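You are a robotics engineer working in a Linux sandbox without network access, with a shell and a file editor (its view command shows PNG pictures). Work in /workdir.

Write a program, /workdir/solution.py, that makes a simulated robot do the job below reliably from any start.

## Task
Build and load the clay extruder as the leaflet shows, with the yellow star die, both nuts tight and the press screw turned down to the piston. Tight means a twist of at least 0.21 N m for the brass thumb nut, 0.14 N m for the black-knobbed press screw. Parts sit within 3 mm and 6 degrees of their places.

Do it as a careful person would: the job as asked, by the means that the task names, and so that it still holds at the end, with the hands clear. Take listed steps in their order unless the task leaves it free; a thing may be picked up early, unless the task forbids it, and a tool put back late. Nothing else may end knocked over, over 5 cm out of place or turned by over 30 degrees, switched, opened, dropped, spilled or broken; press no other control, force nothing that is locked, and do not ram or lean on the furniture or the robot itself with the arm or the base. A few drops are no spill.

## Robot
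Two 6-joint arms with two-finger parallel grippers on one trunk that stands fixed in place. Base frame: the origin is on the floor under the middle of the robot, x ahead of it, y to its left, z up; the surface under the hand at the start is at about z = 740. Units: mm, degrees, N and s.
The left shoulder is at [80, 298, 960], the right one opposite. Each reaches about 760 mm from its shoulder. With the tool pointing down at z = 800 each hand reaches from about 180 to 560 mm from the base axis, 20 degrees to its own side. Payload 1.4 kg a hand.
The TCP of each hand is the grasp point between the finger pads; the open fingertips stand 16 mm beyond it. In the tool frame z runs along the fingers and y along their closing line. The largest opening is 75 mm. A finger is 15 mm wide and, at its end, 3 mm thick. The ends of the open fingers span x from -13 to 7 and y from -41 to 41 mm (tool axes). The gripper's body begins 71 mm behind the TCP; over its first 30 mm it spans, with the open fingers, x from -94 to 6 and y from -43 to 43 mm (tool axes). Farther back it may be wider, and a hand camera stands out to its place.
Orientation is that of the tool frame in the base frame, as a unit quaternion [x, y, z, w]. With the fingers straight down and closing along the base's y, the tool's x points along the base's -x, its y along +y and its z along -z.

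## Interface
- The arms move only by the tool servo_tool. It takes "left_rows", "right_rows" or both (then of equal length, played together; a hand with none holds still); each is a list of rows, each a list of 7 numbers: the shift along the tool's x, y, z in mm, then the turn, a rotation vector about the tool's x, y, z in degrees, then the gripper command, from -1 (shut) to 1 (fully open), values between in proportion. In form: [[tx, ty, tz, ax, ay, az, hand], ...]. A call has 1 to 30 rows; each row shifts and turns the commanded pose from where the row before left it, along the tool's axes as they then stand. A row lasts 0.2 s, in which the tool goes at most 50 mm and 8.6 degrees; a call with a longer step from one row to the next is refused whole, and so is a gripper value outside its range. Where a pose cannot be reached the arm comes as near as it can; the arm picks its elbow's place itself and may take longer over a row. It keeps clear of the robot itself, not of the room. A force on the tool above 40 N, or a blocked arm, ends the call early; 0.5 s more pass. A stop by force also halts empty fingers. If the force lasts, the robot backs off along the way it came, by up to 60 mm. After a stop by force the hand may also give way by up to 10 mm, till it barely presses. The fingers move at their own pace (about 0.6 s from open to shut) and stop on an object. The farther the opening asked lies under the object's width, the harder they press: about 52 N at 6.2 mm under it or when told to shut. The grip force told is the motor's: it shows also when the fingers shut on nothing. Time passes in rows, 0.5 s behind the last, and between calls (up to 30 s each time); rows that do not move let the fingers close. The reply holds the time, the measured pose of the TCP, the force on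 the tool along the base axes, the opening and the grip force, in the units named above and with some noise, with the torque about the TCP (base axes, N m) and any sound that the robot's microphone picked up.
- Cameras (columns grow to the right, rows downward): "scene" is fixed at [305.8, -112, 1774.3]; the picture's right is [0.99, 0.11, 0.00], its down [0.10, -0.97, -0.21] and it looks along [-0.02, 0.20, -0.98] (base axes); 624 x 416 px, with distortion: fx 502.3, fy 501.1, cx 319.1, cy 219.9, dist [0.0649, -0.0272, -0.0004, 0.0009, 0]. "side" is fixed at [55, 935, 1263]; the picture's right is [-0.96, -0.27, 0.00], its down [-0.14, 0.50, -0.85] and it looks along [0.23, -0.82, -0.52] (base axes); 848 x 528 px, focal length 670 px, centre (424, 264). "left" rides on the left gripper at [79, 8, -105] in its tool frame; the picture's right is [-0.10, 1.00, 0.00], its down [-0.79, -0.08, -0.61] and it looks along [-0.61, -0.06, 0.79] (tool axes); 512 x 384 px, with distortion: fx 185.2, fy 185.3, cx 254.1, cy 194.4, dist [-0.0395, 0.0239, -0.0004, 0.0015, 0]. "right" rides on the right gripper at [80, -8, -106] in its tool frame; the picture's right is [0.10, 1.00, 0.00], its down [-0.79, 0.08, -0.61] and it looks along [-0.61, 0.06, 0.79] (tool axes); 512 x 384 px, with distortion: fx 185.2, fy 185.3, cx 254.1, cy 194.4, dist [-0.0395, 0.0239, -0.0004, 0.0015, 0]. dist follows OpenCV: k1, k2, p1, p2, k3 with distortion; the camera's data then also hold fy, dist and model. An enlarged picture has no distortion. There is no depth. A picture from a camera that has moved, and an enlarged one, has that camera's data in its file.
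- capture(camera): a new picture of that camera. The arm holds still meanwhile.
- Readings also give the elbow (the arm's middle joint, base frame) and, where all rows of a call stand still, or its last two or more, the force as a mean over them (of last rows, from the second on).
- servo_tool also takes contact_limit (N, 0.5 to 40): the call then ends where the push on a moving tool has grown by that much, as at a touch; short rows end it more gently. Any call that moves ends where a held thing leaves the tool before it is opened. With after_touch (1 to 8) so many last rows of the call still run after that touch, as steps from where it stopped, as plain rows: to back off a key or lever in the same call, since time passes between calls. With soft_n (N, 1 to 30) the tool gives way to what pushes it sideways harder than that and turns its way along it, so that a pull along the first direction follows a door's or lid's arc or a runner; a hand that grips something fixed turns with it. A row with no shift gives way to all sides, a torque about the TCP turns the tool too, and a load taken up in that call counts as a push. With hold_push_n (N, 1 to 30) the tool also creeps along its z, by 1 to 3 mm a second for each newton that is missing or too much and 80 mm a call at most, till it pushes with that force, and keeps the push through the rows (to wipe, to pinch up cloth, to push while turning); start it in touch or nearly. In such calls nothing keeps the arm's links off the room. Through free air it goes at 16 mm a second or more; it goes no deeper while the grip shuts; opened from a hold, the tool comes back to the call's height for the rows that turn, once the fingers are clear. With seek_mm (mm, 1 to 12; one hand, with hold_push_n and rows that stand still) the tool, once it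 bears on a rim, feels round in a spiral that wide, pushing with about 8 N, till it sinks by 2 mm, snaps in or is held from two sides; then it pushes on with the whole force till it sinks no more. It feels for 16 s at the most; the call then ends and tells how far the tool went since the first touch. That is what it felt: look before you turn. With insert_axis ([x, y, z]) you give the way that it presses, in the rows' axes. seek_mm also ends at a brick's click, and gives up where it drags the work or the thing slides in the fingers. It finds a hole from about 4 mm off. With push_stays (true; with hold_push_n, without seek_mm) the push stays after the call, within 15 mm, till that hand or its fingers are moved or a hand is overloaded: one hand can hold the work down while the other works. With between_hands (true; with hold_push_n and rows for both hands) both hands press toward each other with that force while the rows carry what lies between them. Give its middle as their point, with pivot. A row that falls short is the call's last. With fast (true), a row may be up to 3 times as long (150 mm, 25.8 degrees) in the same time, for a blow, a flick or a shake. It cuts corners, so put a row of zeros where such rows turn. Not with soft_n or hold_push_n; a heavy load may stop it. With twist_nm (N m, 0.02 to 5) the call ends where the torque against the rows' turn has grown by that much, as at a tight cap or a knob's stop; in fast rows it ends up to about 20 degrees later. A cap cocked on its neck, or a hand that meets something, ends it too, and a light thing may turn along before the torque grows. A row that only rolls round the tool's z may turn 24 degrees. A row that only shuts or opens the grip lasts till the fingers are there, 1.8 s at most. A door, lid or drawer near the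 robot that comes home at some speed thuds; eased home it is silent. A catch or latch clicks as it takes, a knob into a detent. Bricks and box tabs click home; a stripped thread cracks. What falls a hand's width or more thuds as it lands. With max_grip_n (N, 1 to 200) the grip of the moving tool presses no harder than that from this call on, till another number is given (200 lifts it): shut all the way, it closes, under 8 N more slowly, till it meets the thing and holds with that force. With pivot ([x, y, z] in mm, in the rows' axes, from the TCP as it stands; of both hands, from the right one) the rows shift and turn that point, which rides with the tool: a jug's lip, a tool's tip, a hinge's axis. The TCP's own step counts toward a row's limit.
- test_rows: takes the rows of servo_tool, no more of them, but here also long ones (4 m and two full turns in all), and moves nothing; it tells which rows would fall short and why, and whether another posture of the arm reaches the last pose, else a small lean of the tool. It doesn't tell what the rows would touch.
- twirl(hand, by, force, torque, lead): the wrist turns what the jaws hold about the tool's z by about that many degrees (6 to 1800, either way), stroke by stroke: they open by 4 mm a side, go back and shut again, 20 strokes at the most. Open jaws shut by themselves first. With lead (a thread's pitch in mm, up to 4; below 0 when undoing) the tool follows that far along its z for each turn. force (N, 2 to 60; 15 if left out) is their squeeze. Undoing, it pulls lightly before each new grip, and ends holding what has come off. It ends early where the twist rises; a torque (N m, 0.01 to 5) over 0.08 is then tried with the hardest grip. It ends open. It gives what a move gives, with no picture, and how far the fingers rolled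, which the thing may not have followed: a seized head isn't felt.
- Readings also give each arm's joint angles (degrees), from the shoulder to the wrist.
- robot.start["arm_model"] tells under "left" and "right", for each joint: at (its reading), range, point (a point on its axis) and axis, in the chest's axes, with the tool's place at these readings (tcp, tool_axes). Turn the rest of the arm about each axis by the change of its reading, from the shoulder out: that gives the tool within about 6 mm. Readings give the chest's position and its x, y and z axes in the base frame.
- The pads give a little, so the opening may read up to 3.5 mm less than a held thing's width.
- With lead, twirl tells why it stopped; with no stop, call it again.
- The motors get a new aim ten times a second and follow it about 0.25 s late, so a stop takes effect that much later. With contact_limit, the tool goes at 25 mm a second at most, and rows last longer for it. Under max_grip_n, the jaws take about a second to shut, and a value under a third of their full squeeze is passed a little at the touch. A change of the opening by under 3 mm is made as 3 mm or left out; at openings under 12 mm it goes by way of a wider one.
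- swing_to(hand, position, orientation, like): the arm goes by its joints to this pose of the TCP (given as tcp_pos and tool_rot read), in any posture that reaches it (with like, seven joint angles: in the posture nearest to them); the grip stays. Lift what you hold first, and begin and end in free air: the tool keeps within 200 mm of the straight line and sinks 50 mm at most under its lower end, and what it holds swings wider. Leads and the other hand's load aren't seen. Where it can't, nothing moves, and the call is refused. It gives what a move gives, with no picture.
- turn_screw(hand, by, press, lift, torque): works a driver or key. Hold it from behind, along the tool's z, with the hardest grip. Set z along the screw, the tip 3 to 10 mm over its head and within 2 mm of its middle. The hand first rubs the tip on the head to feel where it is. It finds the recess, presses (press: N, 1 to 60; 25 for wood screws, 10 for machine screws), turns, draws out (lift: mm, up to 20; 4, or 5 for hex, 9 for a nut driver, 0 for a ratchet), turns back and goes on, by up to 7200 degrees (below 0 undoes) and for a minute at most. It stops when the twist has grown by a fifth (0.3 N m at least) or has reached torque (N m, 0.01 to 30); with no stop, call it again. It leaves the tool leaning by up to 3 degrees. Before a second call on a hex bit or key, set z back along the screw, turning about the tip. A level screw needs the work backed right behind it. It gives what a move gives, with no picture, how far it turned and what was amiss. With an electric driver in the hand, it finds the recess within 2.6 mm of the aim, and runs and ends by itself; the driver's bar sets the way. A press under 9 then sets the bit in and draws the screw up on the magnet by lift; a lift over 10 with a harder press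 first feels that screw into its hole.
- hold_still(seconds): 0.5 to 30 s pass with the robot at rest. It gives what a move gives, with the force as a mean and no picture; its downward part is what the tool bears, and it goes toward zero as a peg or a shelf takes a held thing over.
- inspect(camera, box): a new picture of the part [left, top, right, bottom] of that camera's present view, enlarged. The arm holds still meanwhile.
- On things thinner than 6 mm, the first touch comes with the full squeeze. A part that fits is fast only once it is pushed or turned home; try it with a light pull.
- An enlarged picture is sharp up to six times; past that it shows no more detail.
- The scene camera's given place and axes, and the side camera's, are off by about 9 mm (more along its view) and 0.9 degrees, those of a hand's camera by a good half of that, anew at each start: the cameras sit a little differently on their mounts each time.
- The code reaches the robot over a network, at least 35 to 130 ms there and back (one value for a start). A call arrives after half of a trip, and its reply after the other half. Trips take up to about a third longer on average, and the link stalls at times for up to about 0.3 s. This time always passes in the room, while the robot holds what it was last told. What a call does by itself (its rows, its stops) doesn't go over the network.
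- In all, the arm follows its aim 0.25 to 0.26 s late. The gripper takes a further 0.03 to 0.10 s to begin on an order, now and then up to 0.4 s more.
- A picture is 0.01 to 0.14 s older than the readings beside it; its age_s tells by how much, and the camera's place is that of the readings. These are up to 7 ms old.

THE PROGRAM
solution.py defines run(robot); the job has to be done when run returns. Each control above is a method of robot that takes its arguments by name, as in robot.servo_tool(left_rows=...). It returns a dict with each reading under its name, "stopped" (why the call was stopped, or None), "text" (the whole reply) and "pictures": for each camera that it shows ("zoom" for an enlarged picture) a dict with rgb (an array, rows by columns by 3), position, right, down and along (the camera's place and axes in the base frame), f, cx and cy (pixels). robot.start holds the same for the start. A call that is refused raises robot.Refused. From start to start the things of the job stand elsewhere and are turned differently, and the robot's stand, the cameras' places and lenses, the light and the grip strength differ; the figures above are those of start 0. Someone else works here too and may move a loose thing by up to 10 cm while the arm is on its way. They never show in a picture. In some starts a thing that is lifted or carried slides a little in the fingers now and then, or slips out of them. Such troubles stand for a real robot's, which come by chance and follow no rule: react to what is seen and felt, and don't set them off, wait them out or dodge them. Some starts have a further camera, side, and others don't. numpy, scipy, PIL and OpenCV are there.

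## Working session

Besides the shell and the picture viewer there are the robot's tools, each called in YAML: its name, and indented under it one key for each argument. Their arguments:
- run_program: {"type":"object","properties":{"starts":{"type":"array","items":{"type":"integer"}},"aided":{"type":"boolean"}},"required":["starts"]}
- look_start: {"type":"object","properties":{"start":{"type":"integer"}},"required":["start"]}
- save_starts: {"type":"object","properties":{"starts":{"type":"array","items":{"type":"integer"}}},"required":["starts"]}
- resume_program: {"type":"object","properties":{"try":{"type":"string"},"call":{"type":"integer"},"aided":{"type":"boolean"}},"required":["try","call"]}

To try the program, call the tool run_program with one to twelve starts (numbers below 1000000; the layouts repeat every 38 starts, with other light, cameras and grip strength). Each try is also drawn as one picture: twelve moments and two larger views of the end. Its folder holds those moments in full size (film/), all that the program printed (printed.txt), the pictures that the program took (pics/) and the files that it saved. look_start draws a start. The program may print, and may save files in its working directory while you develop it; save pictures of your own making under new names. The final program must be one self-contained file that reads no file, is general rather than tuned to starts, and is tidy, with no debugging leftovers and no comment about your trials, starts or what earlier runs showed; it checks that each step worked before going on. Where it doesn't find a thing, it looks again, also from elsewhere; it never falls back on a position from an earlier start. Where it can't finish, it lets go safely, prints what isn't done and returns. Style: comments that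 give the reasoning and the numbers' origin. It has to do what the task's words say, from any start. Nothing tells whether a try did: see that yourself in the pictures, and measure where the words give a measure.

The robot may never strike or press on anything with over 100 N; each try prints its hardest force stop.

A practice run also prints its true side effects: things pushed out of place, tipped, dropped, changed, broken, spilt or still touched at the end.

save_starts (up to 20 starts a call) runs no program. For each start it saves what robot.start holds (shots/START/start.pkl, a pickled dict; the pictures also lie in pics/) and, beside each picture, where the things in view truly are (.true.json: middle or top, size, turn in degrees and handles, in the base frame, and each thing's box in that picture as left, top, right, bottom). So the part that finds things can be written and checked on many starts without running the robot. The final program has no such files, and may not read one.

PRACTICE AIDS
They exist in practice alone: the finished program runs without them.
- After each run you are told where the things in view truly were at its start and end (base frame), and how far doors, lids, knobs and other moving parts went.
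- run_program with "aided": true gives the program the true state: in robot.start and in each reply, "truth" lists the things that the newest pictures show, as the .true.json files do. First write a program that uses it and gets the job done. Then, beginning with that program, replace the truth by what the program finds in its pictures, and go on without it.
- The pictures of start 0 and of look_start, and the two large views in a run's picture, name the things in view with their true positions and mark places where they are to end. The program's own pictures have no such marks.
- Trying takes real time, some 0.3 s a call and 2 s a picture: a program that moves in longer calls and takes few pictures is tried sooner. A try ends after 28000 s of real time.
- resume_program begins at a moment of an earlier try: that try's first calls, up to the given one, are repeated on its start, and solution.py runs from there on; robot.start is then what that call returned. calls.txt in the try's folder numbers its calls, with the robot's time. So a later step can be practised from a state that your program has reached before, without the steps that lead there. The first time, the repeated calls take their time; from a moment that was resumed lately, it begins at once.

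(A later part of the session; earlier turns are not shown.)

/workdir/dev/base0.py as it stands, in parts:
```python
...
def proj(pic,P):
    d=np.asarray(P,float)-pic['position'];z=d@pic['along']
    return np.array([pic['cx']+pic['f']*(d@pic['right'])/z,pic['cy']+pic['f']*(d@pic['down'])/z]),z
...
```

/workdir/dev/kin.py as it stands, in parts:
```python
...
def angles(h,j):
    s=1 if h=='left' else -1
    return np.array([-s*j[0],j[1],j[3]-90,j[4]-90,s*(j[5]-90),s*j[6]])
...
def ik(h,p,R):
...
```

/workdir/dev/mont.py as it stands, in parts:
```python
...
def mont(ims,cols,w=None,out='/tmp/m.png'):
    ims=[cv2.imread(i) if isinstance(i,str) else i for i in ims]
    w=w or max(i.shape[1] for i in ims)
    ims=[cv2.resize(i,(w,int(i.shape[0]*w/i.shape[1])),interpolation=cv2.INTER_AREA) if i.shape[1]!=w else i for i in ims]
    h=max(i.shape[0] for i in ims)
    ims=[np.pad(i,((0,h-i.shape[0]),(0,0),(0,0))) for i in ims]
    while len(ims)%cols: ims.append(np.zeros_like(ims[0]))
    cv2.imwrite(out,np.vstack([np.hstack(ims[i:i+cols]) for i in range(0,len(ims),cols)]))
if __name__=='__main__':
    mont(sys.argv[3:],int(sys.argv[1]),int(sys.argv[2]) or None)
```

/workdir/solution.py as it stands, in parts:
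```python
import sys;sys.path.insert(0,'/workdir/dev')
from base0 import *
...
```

View /tmp/m.png

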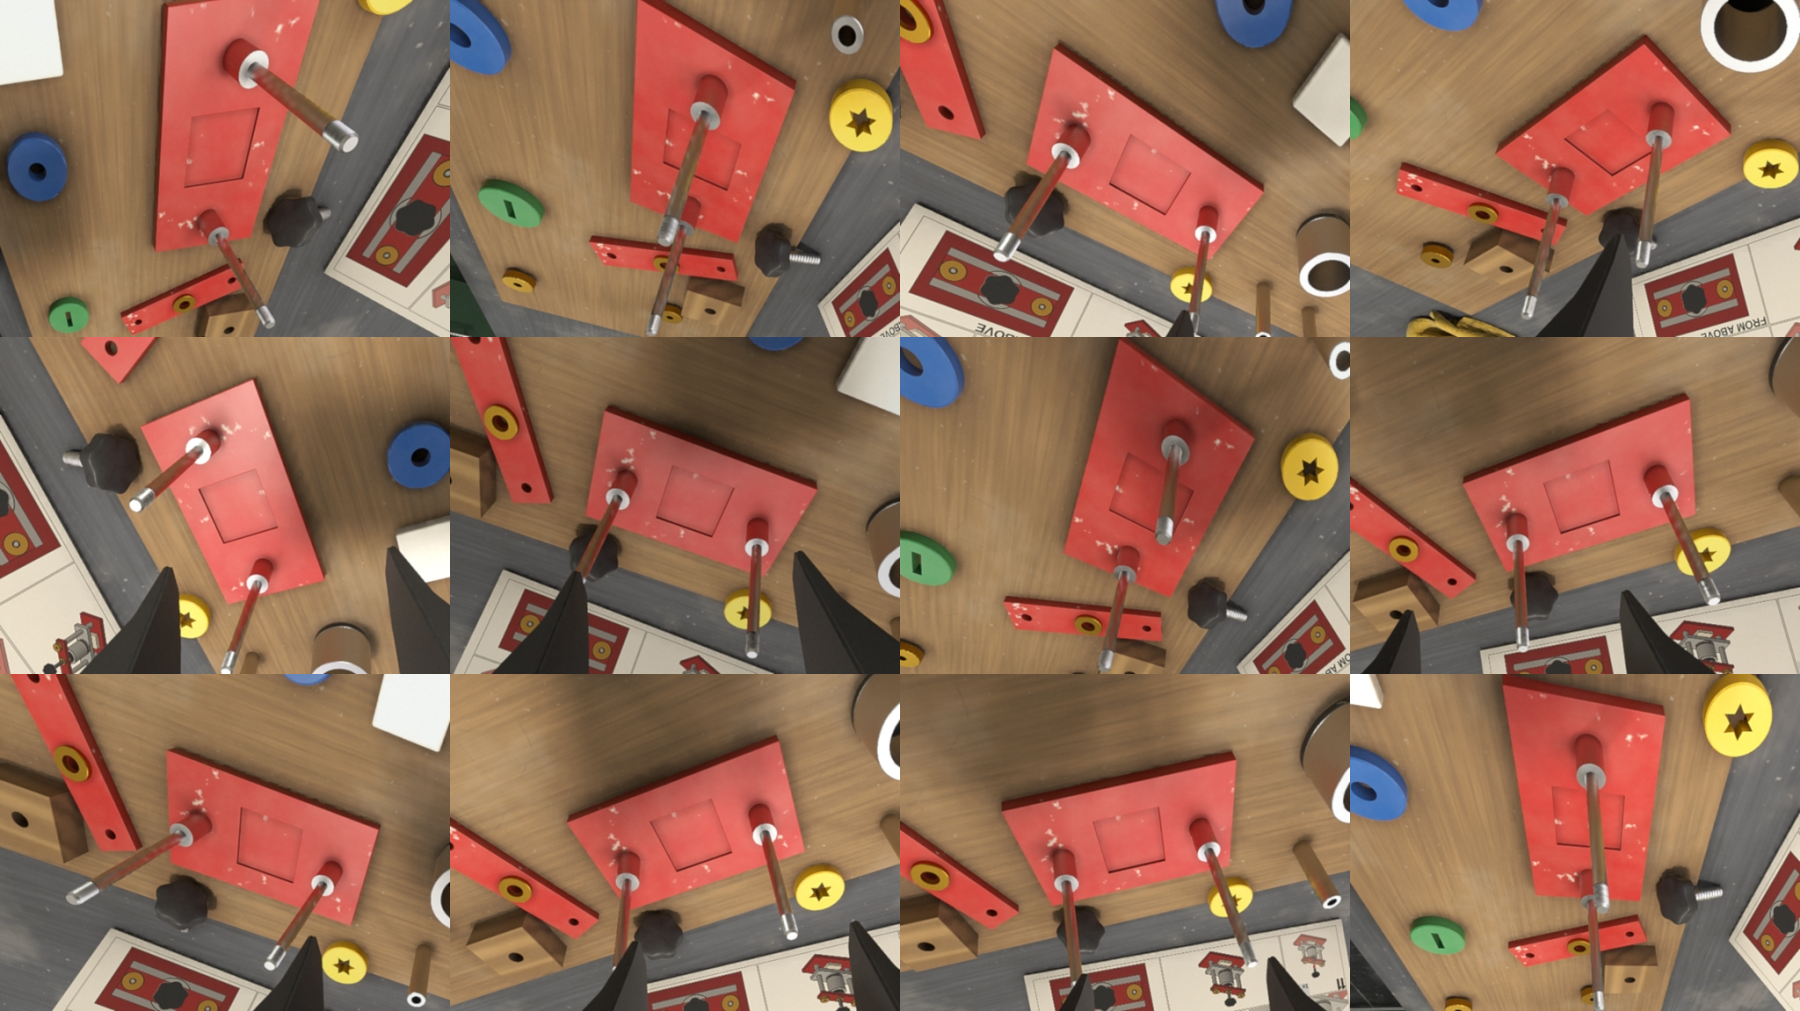

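```bash
cd /workdir; cat > dev/vis.py <<'E'
import numpy as np, cv2
from scipy.spatial.transform import Rotation as Rot
def frame(R=None,p=(0,0,0)):
    T=np.eye(4);T[:3,3]=p
    if R is not None:T[:3,:3]=R
    return T
def inv(T): return frame(T[:3,:3].T,-T[:3,:3].T@T[:3,3])
def apply(T,P): return np.asarray(P,float)@T[:3,:3].T+T[:3,3]
def twist(x): return frame(Rot.from_rotvec(x[3:],degrees=True).as_matrix(),x[:3])
def untwist(T): return np.r_[T[:3,3],Rot.from_matrix(T[:3,:3]).as_rotvec(degrees=True)]
class View:
    def __init__(s,pic):
        s.rgb=np.asarray(pic['rgb'])[...,:3];s.h,s.w=s.rgb.shape[:2]
        s.f=np.array([pic['f'],pic.get('fy',pic['f'])]);s.c=np.array([pic['cx'],pic['cy']])+PIX
        s.dist=np.array(pic['dist'],float) if 'dist' in pic else None
        R=np.array([pic['right'],pic['down'],pic['along']]).T
        s.read=frame(Rot.from_matrix(R).as_matrix(),pic['position'])
        s.tone=np.sqrt(cv2.GaussianBlur(s.rgb.astype(np.float32),(0,0),.8)+10)
    def project(s,P):
        z=np.maximum(P[...,2:],1);u=P[...,:2]/z
        if s.dist is not None:
            k1,k2,p1,p2,k3=s.dist;x,y=u[...,0],u[...,1];r=np.minimum(x*x+y*y,4);k=1+r*(k1+r*(k2+r*k3))
            u=np.stack([x*k+2*p1*x*y+p2*(r+2*x*x),y*k+p1*(r+2*y*y)+2*p2*x*y],-1)
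        return u*s.f+s.c
    def inside(s,u,m=2): return (u[...,0]>m)&(u[...,0]<s.w-1-m)&(u[...,1]>m)&(u[...,1]<s.h-1-m)
    def sample(s,im,u):
        sh=u.shape[:-1];u=u.reshape(sh[0],-1,2).astype(np.float32)
        return cv2.remap(im,u[...,0],u[...,1],cv2.INTER_LINEAR,borderMode=cv2.BORDER_REPLICATE).reshape(*sh,-1)
PIX=-.5
def span(prim,o,d):
    with np.errstate(divide='ignore',invalid='ignore'):
        if prim[0]=='box':
            a,b=(prim[1]-o)/d,(prim[2]-o)/d
            return np.minimum(a,b).max(1),np.maximum(a,b).min(1)
        _,x,y,z0,z1,r=prim
        q=o[:,:2]-[x,y];e=d[:,:2];A=(e*e).sum(1)+1e-12;B=(q*e).sum(1);D=np.sqrt(np.maximum(B*B-A*((q*q).sum(1)-r*r),0))
        a,b=(z0-o[:,2])/d[:,2],(z1-o[:,2])/d[:,2]
        return np.maximum((-B-D)/A,np.minimum(a,b)),np.minimum((-B+D)/A,np.maximum(a,b))
class Shape:
    def __init__(s): s.solids=[];s.P=[];s.T=[];s.walls=[];s.W=[]
    def line(s,a,b,n=None,w=1):
        a,b=np.array(a,float),np.array(b,float);L=np.linalg.norm(b-a);n=n or int(np.clip(L/4,3,40))
        s.P.append(a+np.outer((np.arange(n)+.5)/n,b-a));s.T.append(np.tile((b-a)/L,(n,1)));s.W.append(np.full(n,w))
    def circle(s,z,r,x=0,y=0,n=None,w=1):
        n=n or (48 if r>12.3 else 20);a=np.arange(n)*2*np.pi/n
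        s.P.append(np.c_[x+r*np.cos(a),y+r*np.sin(a),np.full(n,z)]);s.T.append(np.c_[-np.sin(a),np.cos(a),0*a]);s.W.append(np.full(n,w))
    def rect(s,z,hx,hy,x=0,y=0,n=None,w=1):
        c=[(x+hx*i,y+hy*j,z) for i,j in((1,1),(-1,1),(-1,-1),(1,-1))]
        for k in range(4):s.line(c[k],c[k-1],n,w)
    def wall(s,z0,z1,r,x=0,y=0,n=6,w=1): s.walls.append((x,y,z0,z1,r,n,w))
    def solid(s,outer,*holes): s.solids.append((outer,holes))
    def edges(s,eye):
        P,T,W=list(s.P),list(s.T),list(s.W)
        for x,y,z0,z1,r,n,w in s.walls:
            d=eye[:2]-[x,y];a=np.arctan2(d[1],d[0]);b=np.arccos(min(r/np.hypot(*d),1));z=z0+(z1-z0)*(np.arange(n)+.5)/n
            for t in(a+b,a-b):
                P.append(np.c_[np.full(n,x+r*np.cos(t)),np.full(n,y+r*np.sin(t)),z]);T.append(np.tile([0,0,1.],(n,1)));W.append(np.full(n,w*(b>.5)))
        return np.vstack(P),np.vstack(T),np.concatenate(W)
    def hides(s,P,eye,graze=1.5):
        d=eye-P;L=np.linalg.norm(d,axis=1);d=d/L[:,None];out=np.zeros(len(P))
        for outer,holes in s.solids:
            a,b=span(outer,P,d);a=np.maximum(a,0);b=np.minimum(b,L);t=np.maximum(b-a,0)
            for h in holes:
                c,e=span(h,P,d);t-=np.maximum(np.minimum(e,b)-np.maximum(c,a),0)
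            out+=t
        return out>graze
def box(hx,hy,z0,z1,x=0,y=0): return('box',np.array([x-hx,y-hy,z0]),np.array([x+hx,y+hy,z1]))
def cyl(r,z0,z1,x=0,y=0): return('cyl',x,y,z0,z1,r)
def visible(view,C,group,others=()):
    """C: camera from body. group: [(shape,T in body)]; others: [(shape, camera from shape)]"""
    eye=inv(C)[:3,3];P,T,W=[],[],[]
    for sh,M in group:
        p,t,w=sh.edges(apply(inv(M),eye));P.append(apply(M,p));T.append(t@M[:3,:3].T);W.append(w)
    P,T,W=np.vstack(P),np.vstack(T),np.concatenate(W);Pc=apply(C,P)
    keep=(W>0)&(Pc[:,2]>20)&view.inside(view.project(Pc))
    for sh,M in [(sh,C@M) for sh,M in group]+list(others):
        I=inv(M);keep[keep]=~sh.hides(apply(I,Pc[keep]),I[:3,3])
    return P,T,W,keep
def profile(view,C,P,T,reach,step):
    Pc=apply(C,P);u=view.project(Pc);t=view.project(apply(C,P+.1*T))-u;t/=np.linalg.norm(t,axis=1)[:,None]+1e-12
    n=np.c_[-t[:,1],t[:,0]];s=np.arange(-reach-step,reach+step*1.5,step)
    g=u[:,None,None]+s[None,:,None,None]*n[:,None,None]+np.array([-1.5,0,1.5])[None,None,:,None]*step*t[:,None,None]
    I=view.sample(view.tone,g).mean(2)
    G=np.linalg.norm(I[:,2:]-I[:,:-2],axis=2)
    return u,n,s[1:-1],G
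def jac(view,C,P,u,n):
    J=[((view.project(apply(C@twist(e*.01),P))-u)*n).sum(1)/.01 for e in np.eye(6)]
    return np.array(J).T
def peaks(s,G):
    m=(G[:,1:-1]>=G[:,:-2])&(G[:,1:-1]>G[:,2:]);den=G[:,:-2]-2*G[:,1:-1]+G[:,2:]
    off=np.where(m,.5*(G[:,:-2]-G[:,2:])/np.minimum(den,-1e-6),0)
    g=G[:,1:-1];return s[1:-1]+off*(s[1]-s[0]),m*g*g/(g*g+1.)
def refine(view,C0,group,sig,others=(),start=None,scales=(4,2.5,1.5,1,1),ret=False):
    C=C0 if start is None else start;I0=np.diag(1/np.square(sig)) if np.ndim(sig)==1 else np.linalg.inv(sig)
    for sc in scales:
        P,T,W,keep=visible(view,C,group,others);P,T,W=P[keep],T[keep],W[keep]
        if len(P)<6:return C0,np.linalg.inv(I0),0,0
        u,n,s,G=profile(view,C,P,T,int(3*sc+2),1.);J=jac(view,C,P,u,n);pos,q=peaks(s,G)
        x0=untwist(inv(C0)@C);x=np.zeros(6)
        for it in range(4):
            r=pos-(J@x)[:,None];k=q*np.exp(-.5*(r/sc)**2);tot=k.sum(1)
            w=W*tot/(tot+.25);m=(k*r).sum(1)/(tot+1e-9)
            H=J.T@(J*w[:,None])/(2*sc)**2+I0
            x+=np.linalg.solve(H,J.T@(w*m)/(2*sc)**2-I0@(x0+x))
        C=C@twist(x)
    score=(W*k.max(1)).sum()/W.sum()
    if ret:return C,np.linalg.inv(H),score,(keep,u+n*(m+J@x)[:,None],n,w)
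    return C,np.linalg.inv(H),score,len(P)
def oriented(view,blur):
    im=cv2.GaussianBlur(view.tone,(0,0),max(blur*.5,.5));gx=cv2.Sobel(im,cv2.CV_32F,1,0)/4;gy=cv2.Sobel(im,cv2.CV_32F,0,1)/4
    out=[]
    for a in np.arange(8)*np.pi/8:
        g=np.square(gx*np.float32(np.cos(a))+gy*np.float32(np.sin(a))).sum(2);c=np.square(gx*np.float32(np.sin(a))-gy*np.float32(np.cos(a))).sum(2)
        g=np.maximum(g-c,0);out.append(cv2.GaussianBlur(g/(g+c+1/blur),(0,0),blur*.7))
    return np.array(out)
def rate(view,maps,Cs,P,T,W):
    Pc=P@Cs[:,:3,:3].transpose(0,2,1)+Cs[:,None,:3,3];u=view.project(Pc);t=view.project(Pc+.1*T@Cs[:,:3,:3].transpose(0,2,1))-u
    o=np.round(np.arctan2(t[...,0],-t[...,1])*8/np.pi).astype(int)%8;ins=view.inside(u)
    u=np.clip(np.round(u).astype(int),0,[view.w-1,view.h-1])
    return (np.where(ins,maps[o,u[...,1],u[...,0]],.1)*W).sum(1)/W.sum()
def twists(X):
    T=np.tile(np.eye(4),(len(X),1,1));T[:,:3,:3]=Rot.from_rotvec(X[:,3:],degrees=True).as_matrix();T[:,:3,3]=X[:,:3];return T
def search(view,C0,group,sig,others=(),N=1500):
    rng=np.random.default_rng(0);cov=np.diag(np.square(sig)) if np.ndim(sig)==1 else sig;L=np.linalg.cholesky(cov)
    P,T,W,keep=visible(view,C0,group,others);i=np.flatnonzero(keep)
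    if len(i)<6:return [C0]
    i=rng.permutation(i)[:140];P,T,W=P[i],T[i],W[i]
    Z=rng.normal(size=(N,6));Z[0]=0
    for blur,spread in((5,.3),(3,.15),(2,.07),(2,0)):
        sc=rate(view,oriented(view,blur),C0@twists(Z@L.T),P,T,W)-.002*(Z*Z).sum(1)
        top=Z[np.argsort(-sc)[:30]]
        Z=np.vstack([top,np.repeat(top,N//60,0)+spread*rng.normal(size=(30*(N//60),6))])
    return [C0@twist(L@top[0])]
def draw(view,C,group,others=(),im=None,col=(0,255,0),k=2):
    if im is None: im=cv2.resize(view.rgb[...,::-1],None,fx=k,fy=k,interpolation=cv2.INTER_CUBIC)
    P,T,W,keep=visible(view,C,group,others)
    for u in view.project(apply(C,P[keep])): cv2.circle(im,tuple(np.round(((u+.5)*k-.5)*8).astype(int)),8,col,-1,cv2.LINE_AA,3)
    return im
E
cat > dev/cal1.py <<'E'
import sys;sys.path.insert(0,'/workdir/dev')
from vis import *;from mont import mont
import pickle,time
np.set_printoptions(precision=2,suppress=True,linewidth=200)
def stand(hx=48,hy=85,t=10,rec=26,dep=2,yr=55,rc=8,zc=40,rr=4,H=151,bev=.7):
    s=Shape();s.rect(t,hx,hy,n=30);s.rect(0,hx,hy,n=15,w=.3);s.rect(t,rec,rec,n=10,w=.5);s.solid(box(hx,hy,0,t))
    for y in(-yr,yr):
        s.circle(zc,rc,0,y);s.wall(zc,H-2,rr,0,y,n=20);s.circle(H,rr-bev,0,y);s.solid(cyl(rc-.1,t,zc,0,y));s.solid(cyl(rr-.1,zc,H-1,0,y))
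        s.wall(t+5,zc,rc,0,y,w=.3)
    return s
def campri(C,pos,ang):
    # covariance, in the body's twist, of an error of the camera about its own place
    A=np.array([untwist(inv(C)@twist(e*1e-3)@C)/1e-3 for e in np.eye(6)]).T
    return A@np.diag([pos**2]*3+[ang**2]*3)@A.T
ST={0:(383,120),4:(433,70),12:(433,70)}
if __name__=='__main__':
  for st in ST:
    log=pickle.load(open(f'runs/005_start{st}/log.pkl','rb'));S=frame(None,[*ST[st],752]);g=[(stand(),np.eye(4))];ims=[];out=[]
    t=time.time()
    for e in log:
        v=View(e['pic']);C0=inv(v.read)@S;cov=campri(C0,8,3)
        C=search(v,C0,g,cov)[0];C,cv,sc,n=refine(v,C0,g,cov,start=C)
        out.append((C,cv,sc));ims.append(cv2.putText(draw(v,C,g),f'{sc:.2f}',(10,40),0,1.2,(0,255,255),2))
    print(time.time()-t,np.array([o[2] for o in out]))
    pickle.dump(out,open(f'runs/005_start{st}/fit.pkl','wb'))
    if st==0:mont(ims[:6],3,640)
E
python3 dev/cal1.py
```

```text
23.105719804763794 [0.48 0.55 0.61 0.51 0.62 0.58 0.53 0.53 0.54 0.46 0.53 0.54 0.59 0.52 0.5  0.47 0.44 0.61 0.53 0.53 0.61 0.63 0.59 0.51 0.58 0.58 0.47 0.56 0.56 0.53 0.55 0.47 0.56 0.56 0.57 0.61 0.51 0.66 0.5
 0.56 0.48 0.59 0.57 0.52 0.56 0.53 0.59 0.53 0.57 0.47 0.61 0.43 0.62 0.62 0.54 0.51 0.59 0.63 0.56 0.53 0.61 0.49 0.46 0.7  0.52 0.59 0.5  0.62 0.55 0.57 0.47 0.56 0.68 0.61 0.56]
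21.083630323410034 [0.54 0.64 0.53 0.56 0.54 0.51 0.55 0.53 0.52 0.53 0.5  0.6  0.55 0.53 0.57 0.59 0.56 0.47 0.57 0.54 0.45 0.55 0.54 0.48 0.52 0.55 0.46 0.47 0.48 0.57 0.53 0.51 0.5  0.53 0.55 0.49 0.53 0.55 0.49
 0.52 0.54 0.47 0.51 0.48 0.47 0.53 0.57 0.54 0.48 0.53 0.55 0.56 0.47 0.47 0.52 0.57 0.5  0.64 0.59 0.5  0.53 0.62 0.59 0.6  0.63 0.61 0.59 0.51 0.62 0.55 0.55 0.51 0.57 0.59 0.61]
20.0607807636261 [0.51 0.57 0.51 0.51 0.53 0.52 0.51 0.54 0.51 0.49 0.45 0.5  0.56 0.51 0.52 0.57 0.61 0.53 0.53 0.56 0.57 0.46 0.55 0.54 0.46 0.53 0.55 0.49 0.51 0.45 0.55 0.49 0.5  0.55 0.51 0.55 0.47 0.53 0.57
 0.46 0.51 0.54 0.49 0.52 0.49 0.47 0.54 0.58 0.56 0.53 0.64 0.57 0.58 0.49 0.49 0.53 0.56 0.55 0.6  0.61 0.51 0.55 0.62 0.62 0.56 0.63 0.63 0.6  0.53 0.61 0.53 0.57 0.53 0.52 0.5 ]
```

View /tmp/m.png

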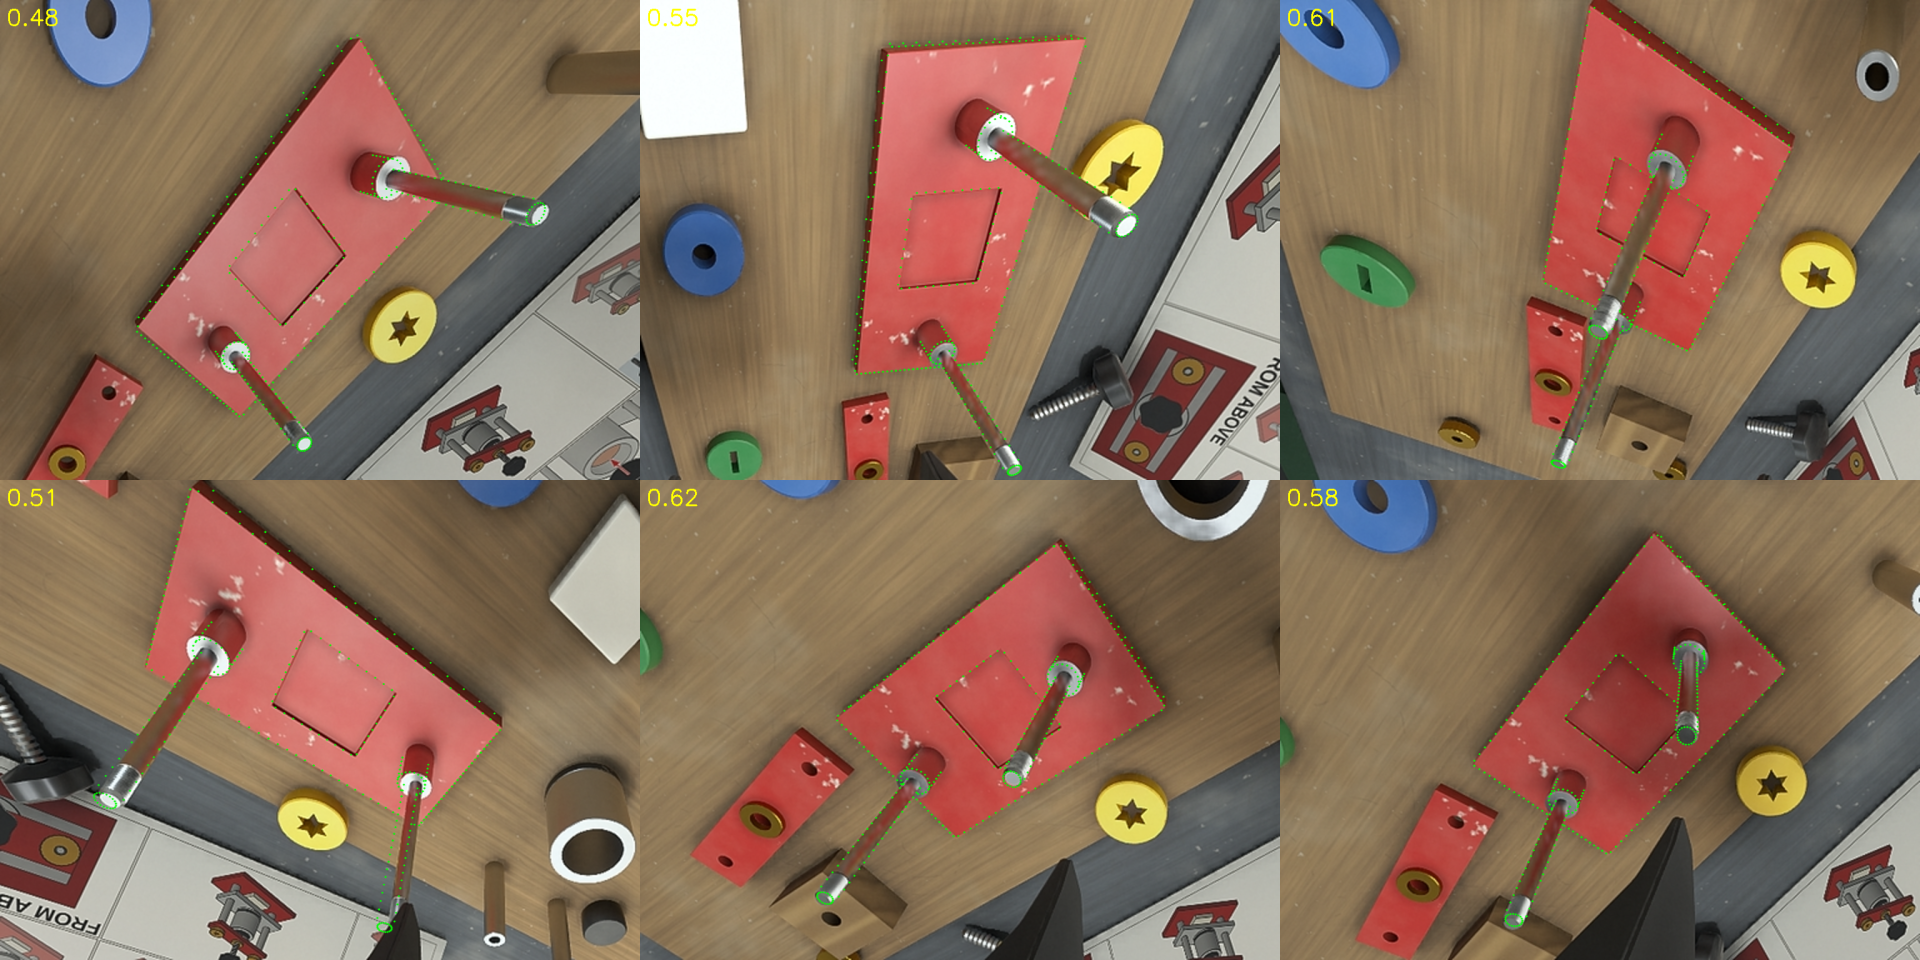

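```bash
cd /workdir; cat > dev/dims.py <<'E'
from vis import *
def bundle(make,dims,free,items,iters=8,verbose=True,wide=(3,2)):
    """items: list of dict(view,C0,cov,C,others)"""
    dims=dict(dims)
    for it in range(iters):
        A=np.eye(len(free))*.05;b=np.zeros(len(free));g=[(make(**dims),np.eye(4))];scs=[]
        gs=[make(**dict(dims,**{k:dims[k]+.01})) for k in free];upd=[]
        for e in items:
            v=e['view'];sc=wide if it<iters//2 else (1.5,1)
            out=refine(v,e['C0'],g,e['cov'],e.get('others',()),start=e['C'],scales=sc,ret=True)
            if np.isscalar(out[3]):continue
            C,cv,s,(keep,uo,n,w)=out;e['C']=C;e['score']=s;scs.append(s)
            eye=inv(C)[:3,3];P=g[0][0].edges(eye)[0][keep];u=v.project(apply(C,P));r=((uo-u)*n).sum(1)
            J=jac(v,C,P,u,n);D=np.array([((v.project(apply(C,x.edges(eye)[0][keep]))-u)*n).sum(1)/.01 for x in gs]).T
            H=J.T@(J*w[:,None])/4+np.linalg.inv(e['cov']);B=J.T@(D*w[:,None])/4;K=np.linalg.solve(H,B)
            A+=D.T@(D*w[:,None])/4-B.T@K;b+=D.T@(w*r)/4;upd.append((e,K))
        d=np.linalg.solve(A,b)*1.3
        for e,K in upd:e['C']=e['C']@twist(-K@d)
        for k,x in zip(free,d):dims[k]+=x
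        if verbose and it>=iters-2:print(f'{np.mean(scs):.3f}',' '.join(f'{k}={dims[k]:.2f}' for k in free))
    return dims
E
cat > dev/cal2.py <<'E'
from cal1 import *;from dims import bundle
import vis
items=[]
for st in ST:
    log=pickle.load(open(f'runs/005_start{st}/log.pkl','rb'));fit=pickle.load(open(f'runs/005_start{st}/fit.pkl','rb'));S=frame(None,[*ST[st],752])
    for e,f in list(zip(log,fit))[::3]:
        v=View(e['pic']);C0=inv(v.read)@S;items.append(dict(view=v,C0=C0,cov=campri(C0,8,3),C=f[0]))
d=dict(hx=48,hy=85,t=10,rec=26,dep=2,yr=55,rc=8,zc=40,rr=4,H=151,bev=.7)
d=bundle(stand,d,['hx','t','rec','yr','rc','zc','rr','H','bev'],items,14)
mont([draw(e['view'],e['C'],[(stand(**d),np.eye(4))]) for e in items[:2]],2)
E
time python3 dev/cal2.py
```

```text
0.755 hx=48.06 t=11.41 rec=25.99 yr=57.09 rc=9.09 zc=41.63 rr=3.84 H=150.75 bev=0.81
0.755 hx=48.06 t=11.41 rec=25.99 yr=57.09 rc=9.09 zc=41.63 rr=3.84 H=150.75 bev=0.81
real	0m8.047s
user	0m8.027s
sys	0m0.199s
```

View /tmp/m.png

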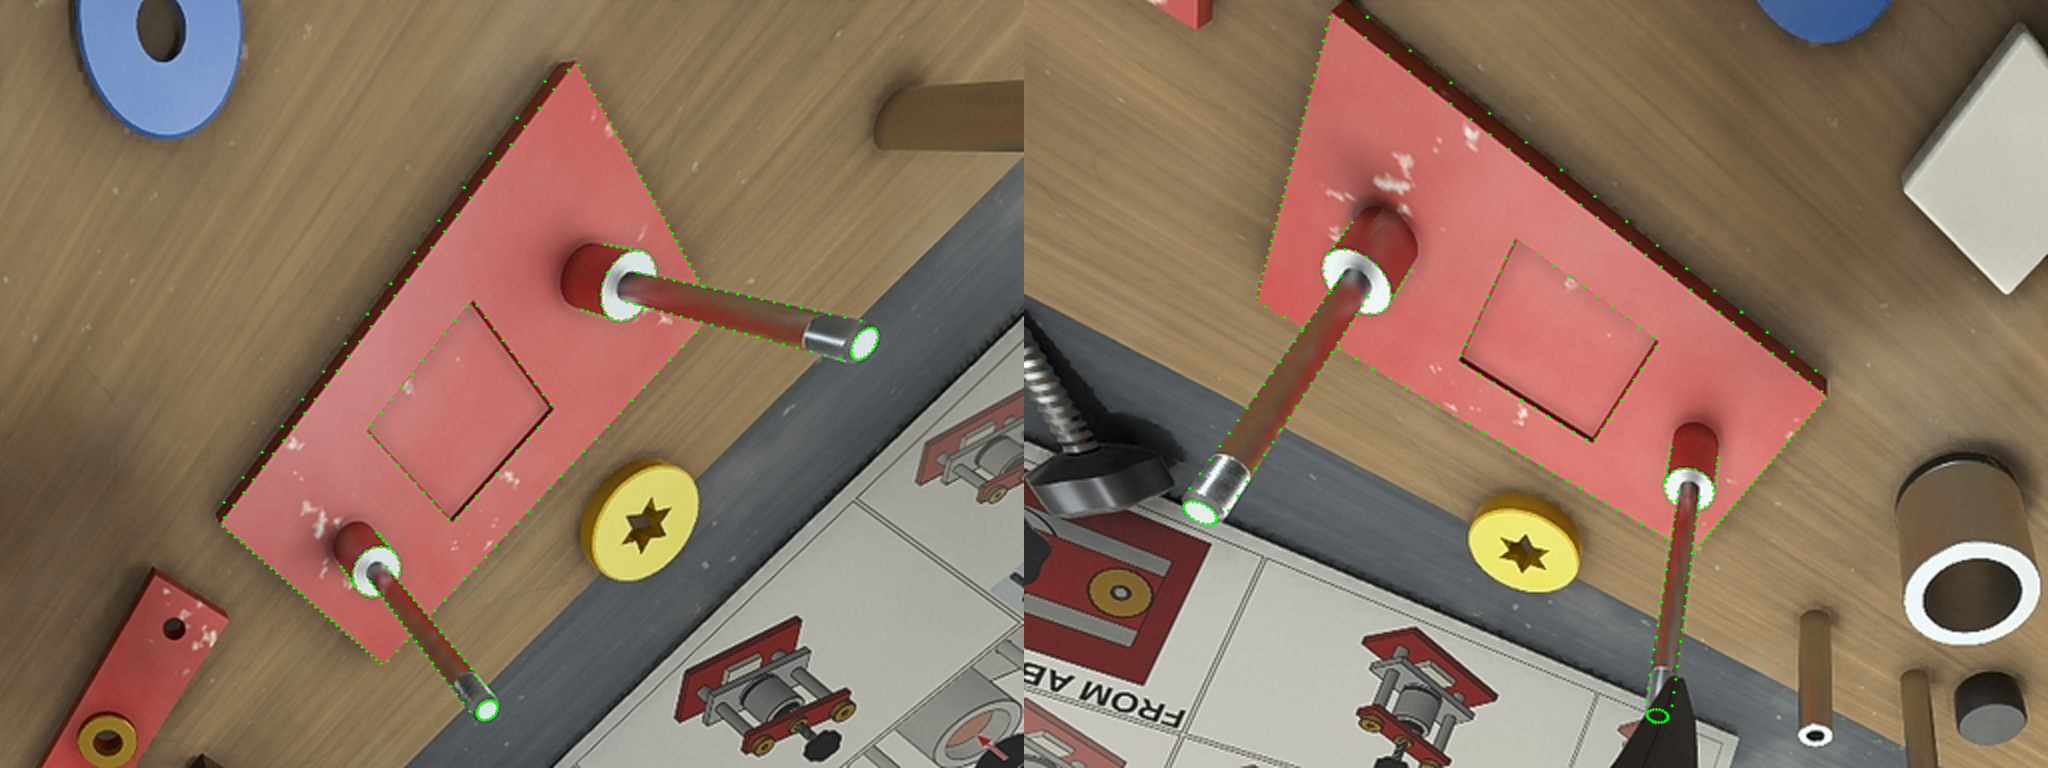

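```bash
cd /workdir; sed -i 's/def stand(hx=48,hy=85,t=10,rec=26,dep=2,yr=55,rc=8,zc=40,rr=4,H=151,bev=.7)/def stand(hx=48,hy=85,t=12,rec=26,dep=2,yr=57,rc=9,zc=42,rr=3.9,H=151.1,bev=.85)/' dev/cal1.py; python3 dev/cal1.py | cut -c1-100 | head -2
cat > dev/cal3.py <<'E'
from cal1 import *
from kin import *
from scipy.optimize import least_squares
def load(st,h):
    log=pickle.load(open(f'runs/005_start{st}/log.pkl','rb'));fit=pickle.load(open(f'runs/005_start{st}/fit.pkl','rb'));S=frame(None,[*ST[st],752])
    D=[];prev=None
    for e,(C,cv,sc) in zip(log,fit):
        if e['h']!=h:continue
        r=e['r'];q=angles(h,r[h+'_joint angles']);v=View(e['pic'])
        T=frame(Rot.from_quat(r[h+'_tool_rot']).as_matrix(),r[h+'_tcp_pos'])
        dq=q-prev if prev is not None else 0*q;prev=q
        D.append(dict(q=q,dq=dq,cam=v.read,mount=inv(T)@v.read,C=C,cv=cv,sc=sc,S=S,qc=ik(h,*e['cmd'])))
    M=twist(np.mean([untwist(d['mount']) for d in D],0))
    for d in D: 
        T=d['cam']@inv(M);d['q']=ik(h,T[:3,3],T[:3,:3])
    return [d for d in D if d['sc']>.62],M
if __name__=='__main__':
  for st in ST:
   for h in('left','right'):
    D,M=load(st,h);E=[]
    for d in D:
        T=d['S']@inv(d['C'])@inv(M);E.append(ik(h,T[:3,3],T[:3,:3])-d['q'])
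    E=np.array(E);print(st,h,len(D),'mean',E.mean(0),'sd',E.std(0))
    if st==0 and h=='left':
        for d,e in list(zip(D,E))[:24]:print(d['q'].round(0),np.sign(d['dq']).astype(int),e,'  cmd',d['q']-d['qc'])
E
python3 dev/cal3.py
```

```text
22.25335431098938 [0.85 0.81 0.72 0.78 0.77 0.74 0.69 0.75 0.83 0.83 0.83 0.83 0.71 0.84 0.8  0.75 0
 0.75 0.73 0.69 0.76 0.71 0.77 0.82 0.77 0.82 0.82 0.84 0.7  0.83 0.82 0.77 0.78 0.75 0.72 0.79 0.68
0 left 50 mean [-0.39  0.89 -3.72  4.84  0.55  1.23] sd [0.98 1.7  2.17 0.8  0.54 1.04]
[-52.  27. -24.  -8.  10.   7.] [0 0 0 0 0 0] [-1.1   1.22 -3.93  5.16  1.32  2.17]   cmd [ 0.17 -1.09  0.94 -0.65 -0.56  0.3 ]
[-42. -10.  24. -29.  -6. -45.] [ 1 -1  1 -1 -1 -1] [-0.03 -1.68 -0.88  4.06  1.44  0.61]   cmd [-0.45  0.54 -0.36  0.7   0.58  0.82]
[  1.  26. -22. -17. -22. -49.] [ 1  1 -1  1 -1 -1] [ 0.43 -0.58 -1.82  3.95  0.49  0.32]   cmd [-0.22 -0.58  0.07 -0.16  0.56 -0.31]
[-31.  -6.  21. -21.  16.  75.] [-1 -1  1 -1  1  1] [-1.04  2.38 -4.65  4.53  0.09  2.11]   cmd [ 0.24  0.58 -0.23 -0.67 -0.45 -0.56]
[ -8.  24. -20.  -8.  -3. -19.] [ 1  1 -1  1 -1 -1] [-0.81  0.62 -4.14  4.84  0.85  1.55]   cmd [-0.43 -0.23 -0.2  -0.27  0.72  0.38]
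[-22.  28. -21. -10.   8. -17.] [-1  1 -1 -1  1  1] [-0.86  0.4  -3.42  4.71  0.78  1.73]   cmd [ 0.14 -0.91  1.49  0.03 -0.64 -0.29]
[  5.  -9.  17. -21. -10. -32.] [ 1 -1  1 -1 -1 -1] [-0.23 -0.7  -1.99  3.91  0.39  0.99]   cmd [-0.27  0.73 -0.47  0.25  0.89  0.27]
[-51.  27. -25. -14.  12.  81.] [-1  1 -1  1  1  1] [-0.66  3.66 -7.94  7.07  0.55  1.58]   cmd [-0.11 -1.07  0.96 -0.44 -0.47 -0.14]
[-33.  -0.  17. -26.  -0. 109.] [ 1 -1  1 -1 -1  1] [ 0.28  2.44 -5.54  5.27 -0.02  0.18]   cmd [-0.12  0.72 -0.51  0.86  0.72 -0.82]
[-28.  14.  -4. -13.   2.  29.] [ 1  1 -1  1  1 -1] [-1.    1.71 -5.03  5.43  0.76  2.07]   cmd [ 0.27 -0.95  0.84 -0.86 -0.41  0.43]
[-46.  25. -18. -11.   5.  50.] [-1  1 -1  1  1  1] [-0.79  2.66 -6.52  6.29  0.8   1.69]   cmd [ 0.22 -0.83  1.22 -1.03 -0.51 -0.7 ]
[-32.   1.  16. -28.   2.  57.] [ 1 -1  1 -1 -1  1] [-1.16  1.61 -4.56  5.36  0.88  1.6 ]   cmd [-0.55  0.51  0.27  0.09  0.63  0.04]
[-16.  18. -14. -22.  -2. -30.] [ 1  1 -1  1 -1 -1] [-0.67 -0.78 -1.53  3.8   1.06  1.38]   cmd [-0.39 -0.59  0.06 -0.13  0.79  0.52]
[-42.   6.   7. -24.   6.  28.] [-1 -1  1 -1  1  1] [-1.13  1.04 -3.57  5.07  1.04  1.91]   cmd [ 0.24  0.48  0.06 -0.06 -0.65 -0.48]
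[ -3.  -0.  18. -20.  -5.  30.] [ 1 -1  1  1 -1  1] [-1.45  1.08 -4.5   4.84  0.53  2.21]   cmd [-0.17 -0.71  0.19 -0.94  0.6   0.31]
[-32.   3.  10. -22.  10.  20.] [-1  1 -1 -1  1 -1] [-1.5   0.85 -3.36  4.93  0.95  2.59]   cmd [ 0.13 -0.39  0.39  0.87 -0.55  0.57]
[-44.   3.  17. -33.  25.  41.] [-1  1  1 -1  1  1] [-1.68  1.34 -3.3   5.25  0.91  2.91]   cmd [ 0.4  -0.66 -0.21  0.4  -0.55 -0.53]
[ -4.   7.   1. -26. -22. -61.] [ 1  1 -1  1 -1 -1] [ 1.   -1.24 -0.84  3.51  0.28  0.14]   cmd [-0.29 -0.89  1.37 -0.89  0.55  0.47]
[-40.   4.  12. -23.  12.  47.] [-1 -1  1  1  1  1] [-1.2   1.57 -4.1   5.07  0.7   2.18]   cmd [ 0.13 -0.45  0.84 -0.75 -0.66 -0.44]
[-22.   3.   6. -29.   5.  -2.] [ 1 -1 -1 -1 -1 -1] [-1.61 -0.26 -2.11  4.4   1.46  2.25]   cmd [-0.46  0.4   0.55  0.88  0.64  0.6 ]
[-22.  12.  -1. -23. -11. -62.] [-1  1 -1  1 -1 -1] [ 0.84 -1.32 -1.03  3.54  0.83  0.2 ]   cmd [ 0.12 -0.55  0.84 -0.77  0.71  0.72]
[ 10.  -4.  28. -40. -35. -76.] [ 1 -1  1 -1 -1 -1] [ 2.07 -1.15 -0.59  3.97 -0.23 -1.07]   cmd [ 0.18  1.11 -1.06  1.25  0.3  -0.32]
[-10.   1.  23. -47. -32. -60.] [-1  1 -1 -1  1  1] [ 1.84 -1.81 -0.06  3.88  0.02 -0.79]   cmd [-0.   -0.34  0.09  0.88 -0.24 -0.35]
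[-14. -19.  38. -26. -10. 105.] [-1 -1  1  1  1  1] [ 1.01  2.77 -4.94  4.25 -0.29 -0.39]   cmd [-0.06  0.57 -0.51 -0.82  0.69 -0.51]
0 right 25 mean [ 1.84 -2.54  3.34 -4.04 -0.41 -0.28] sd [0.59 1.12 1.69 1.29 0.63 0.54]
4 left 50 mean [ 0.09 -1.79  1.04  0.66 -1.82 -2.35] sd [1.15 1.42 2.04 0.94 0.48 1.14]
4 right 25 mean [-0.01 -0.71  2.01 -1.56  0.97  1.48] sd [0.17 0.51 0.86 0.36 0.24 0.18]
12 left 50 mean [-0.12  1.29 -1.9   3.13  0.65  0.82] sd [0.49 1.32 2.11 0.82 0.24 0.48]
12 right 25 mean [-0.96  1.29 -2.89  2.25  0.2  -0.32] sd [0.3  1.55 2.89 1.45 0.51 0.33]
```

```bash
cd /workdir; cat > dev/cal4.py <<'E'
from cal3 import *
def Jcam(h,q,M):
    # columns: twist (in the camera's frame) per degree of joint
    p,R,P,A=fk(h,q,True);T=frame(R,p)@M;Rc=T[:3,:3]
    return np.array([np.r_[Rc.T@np.cross(a,T[:3,3]-o)*np.pi/180,Rc.T@a] for o,a in zip(P,A)]).T
def torque(h,q):
    p,R,P,A=fk(h,q,True)
    m=[(1.3,(P[1]+P[2])/2,2),(1.0,(P[2]+P[3])/2,3),(.45,P[3],3),(.4,P[4],4),(.35,p+R@[-44,0,-130],5),(.6,p+R@[-35,0,-75],6)]
    t=np.zeros(6)
    for w,c,n in m:
        for j in range(n):t[j]+=np.cross(c-P[j],[0,0,-9.81*w])@A[j]/1000
    return t
def model(h,d,M,x,terms):
    dq=x['off'].copy();q=d['q']
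    if 'grav' in terms:dq+=x['grav']*d['tq']
    if 'sg' in terms:dq+=x['sg']*np.tanh(d['tq']/.05)
    if 'dir' in terms:dq+=x['dir']*np.sign(d['dq'])
    if 'lin' in terms:dq+=x['lin']*q/57
    if 'sin' in terms:dq+=x['sin']*np.sin(np.radians(q))+x['cos']*np.cos(np.radians(q))
    p,R=fk(h,q+dq);T=frame(R,p)@M
    if 'mount' in terms:T=T@twist(x['mount'])
    if 'base' in terms:B=frame(None,BASE[h]);T=B@twist(x['base'])@inv(B)@T
    return T
SIG=dict(off=[3]*6,grav=[1]*6,sg=[1]*6,dir=[1]*6,lin=[2]*6,sin=[2]*6,cos=[2]*6,mount=[5]*3+[1]*3,base=[3]*3+[1]*3)
def fitm(h,D,M,terms,show=True):
    names=['off']+terms+(['cos'] if 'sin' in terms else [])
    for d in D:d['tq']=torque(h,d['q']);d['L']=np.linalg.cholesky(np.linalg.inv(d['cv']+np.diag([.2**2]*3+[.05**2]*3))).T
    un=lambda v:{n:v[6*i:6*i+6] for i,n in enumerate(names)}
    sg=np.concatenate([SIG[n] for n in names])
    def res(v): x=un(v);return np.concatenate([d['L']@untwist(inv(d['C'])@inv(model(h,d,M,x,terms))@d['S']) for d in D]+[v/sg])
    s=least_squares(res,np.zeros(len(sg)),loss='soft_l1',f_scale=2,max_nfev=12);x=un(s.x)
    E=np.array([untwist(inv(model(h,d,M,x,terms)@inv(M))@d['S']@inv(d['C'])@inv(M)) for d in D])
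    print(' ',terms,f'cost {s.cost/len(D):.1f} tcp err',1.48*np.median(abs(E),0))
    if show:
        for n in names:print('      ',n,x[n])
    return x,E
if __name__=='__main__':
  for st in ST:
    D,M=load(st,'left');print(st)
    for t in([],['mount'],['mount','base'],['mount','grav'],['mount','grav','sg'],['mount','dir'],['mount','sin']):fitm('left',D,M,t,t==['mount'])
    fitm('left',D,M,['mount','base','grav','sg','dir','sin'])
E
time python3 dev/cal4.py
```

```text
0
  [] cost 77.1 tcp err [4.16 5.19 4.74 1.   0.31 0.19]
  ['mount'] cost 26.2 tcp err [1.46 1.31 1.83 0.3  0.2  0.25]
       off [ 0.62  0.8  -0.84  1.57  0.02  0.75]
       mount [ -6.72   6.27 -12.94   0.19   0.17   0.68]
  ['mount', 'base'] cost 6.4 tcp err [0.73 0.54 0.51 0.14 0.15 0.15]
  ['mount', 'grav'] cost 20.1 tcp err [1.03 1.2  1.46 0.19 0.2  0.24]
  ['mount', 'grav', 'sg'] cost 19.7 tcp err [1.13 1.19 1.47 0.19 0.19 0.25]
  ['mount', 'dir'] cost 21.3 tcp err [1.47 1.01 1.58 0.28 0.21 0.24]
  ['mount', 'sin'] cost 16.3 tcp err [1.17 1.4  1.08 0.32 0.3  0.37]
  ['mount', 'base', 'grav', 'sg', 'dir', 'sin'] cost 9.0 tcp err [1.13 0.94 0.67 0.28 0.37 0.22]
       off [ 0.14  0.42 -0.93  2.2  -0.35  2.87]
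       mount [-2.59 -0.74 -5.25  0.21 -0.88  2.14]
       base [ 2.54  1.45  1.26 -0.45 -1.89  0.11]
       grav [-0.    0.02  0.08  0.55  0.81 -0.02]
       sg [-0.    0.38 -0.88  0.01  0.01 -0.39]
       dir [-0.09 -0.01  0.   -0.03 -0.03  0.04]
       sin [-0.29 -0.46 -0.32 -1.35 -1.6  -0.03]
       cos [-0.07  1.16 -0.43  0.24  0.14  0.09]
4
  [] cost 71.2 tcp err [8.63 3.08 5.54 0.62 0.37 0.34]
  ['mount'] cost 11.3 tcp err [0.89 0.88 0.79 0.15 0.19 0.17]
       off [ 0.77 -0.25  0.46 -0.29 -2.31 -2.44]
       mount [ -4.33  -2.03 -11.85  -0.35  -0.02   0.76]
  ['mount', 'base'] cost 7.1 tcp err [0.87 0.69 0.64 0.13 0.18 0.15]
  ['mount', 'grav'] cost 9.1 tcp err [0.79 0.6  0.6  0.13 0.13 0.13]
  ['mount', 'grav', 'sg'] cost 23.8 tcp err [4.24 2.93 1.36 0.6  0.93 0.15]
  ['mount', 'dir'] cost 8.5 tcp err [0.69 0.77 0.63 0.17 0.2  0.15]
  ['mount', 'sin'] cost 14.9 tcp err [3.22 1.73 0.98 0.35 0.68 0.12]
  ['mount', 'base', 'grav', 'sg', 'dir', 'sin'] cost 13.7 tcp err [3.17 2.07 0.92 0.43 0.74 0.16]
       off [ 0.19 -0.34 -0.14  0.09 -1.49 -1.19]
       mount [-0.4  -2.27 -3.2   0.39 -0.82  1.57]
       base [-0.25  0.35  0.04 -0.26 -1.55  0.19]
       grav [ 0.    0.09  0.14  0.47  0.61 -0.01]
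       sg [ 0.   -0.33 -0.14  0.15  0.03 -0.21]
       dir [-0.11 -0.04  0.   -0.02 -0.03 -0.11]
       sin [-0.06  0.18 -0.05 -0.57 -1.3   0.05]
       cos [ 0.28 -0.04 -0.   -0.35 -1.01 -0.05]
12
  [] cost 68.0 tcp err [3.93 2.23 2.5  0.26 0.43 0.14]
  ['mount'] cost 26.0 tcp err [1.11 1.95 1.44 0.26 0.16 0.2 ]
       off [ 0.61  1.04 -1.06  2.25  0.8   0.66]
       mount [-6.15  0.31 -4.76  0.3  -0.46  0.13]
  ['mount', 'base'] cost 6.8 tcp err [0.67 0.63 0.57 0.11 0.16 0.13]
  ['mount', 'grav'] cost 18.8 tcp err [1.32 1.14 1.12 0.25 0.22 0.21]
  ['mount', 'grav', 'sg'] cost 18.6 tcp err [1.33 1.15 1.14 0.25 0.23 0.18]
  ['mount', 'dir'] cost 18.6 tcp err [1.32 1.   1.42 0.25 0.18 0.21]
  ['mount', 'sin'] cost 13.5 tcp err [1.14 0.71 0.71 0.22 0.17 0.46]
  ['mount', 'base', 'grav', 'sg', 'dir', 'sin'] cost 4.8 tcp err [0.42 0.56 0.53 0.1  0.16 0.15]
       off [ 0.07  0.56 -0.62  1.54  0.31  2.88]
       mount [-2.53 -2.04 -4.08  0.27 -1.26  1.45]
       base [ 5.53  2.3   1.2  -0.21 -1.39  0.05]
       grav [-0.    0.05  0.16  0.33  0.14 -0.02]
       sg [ 0.    0.47 -0.54 -0.13  0.03 -0.44]
       dir [-0.11 -0.04 -0.   -0.03 -0.06 -0.06]
       sin [-0.34 -0.55 -0.11 -0.38 -0.57 -0.1 ]
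       cos [-0.28  0.54 -0.19  0.52  0.08 -0.16]
real	0m28.608s
user	0m31.904s
sys	0m0.080s
```

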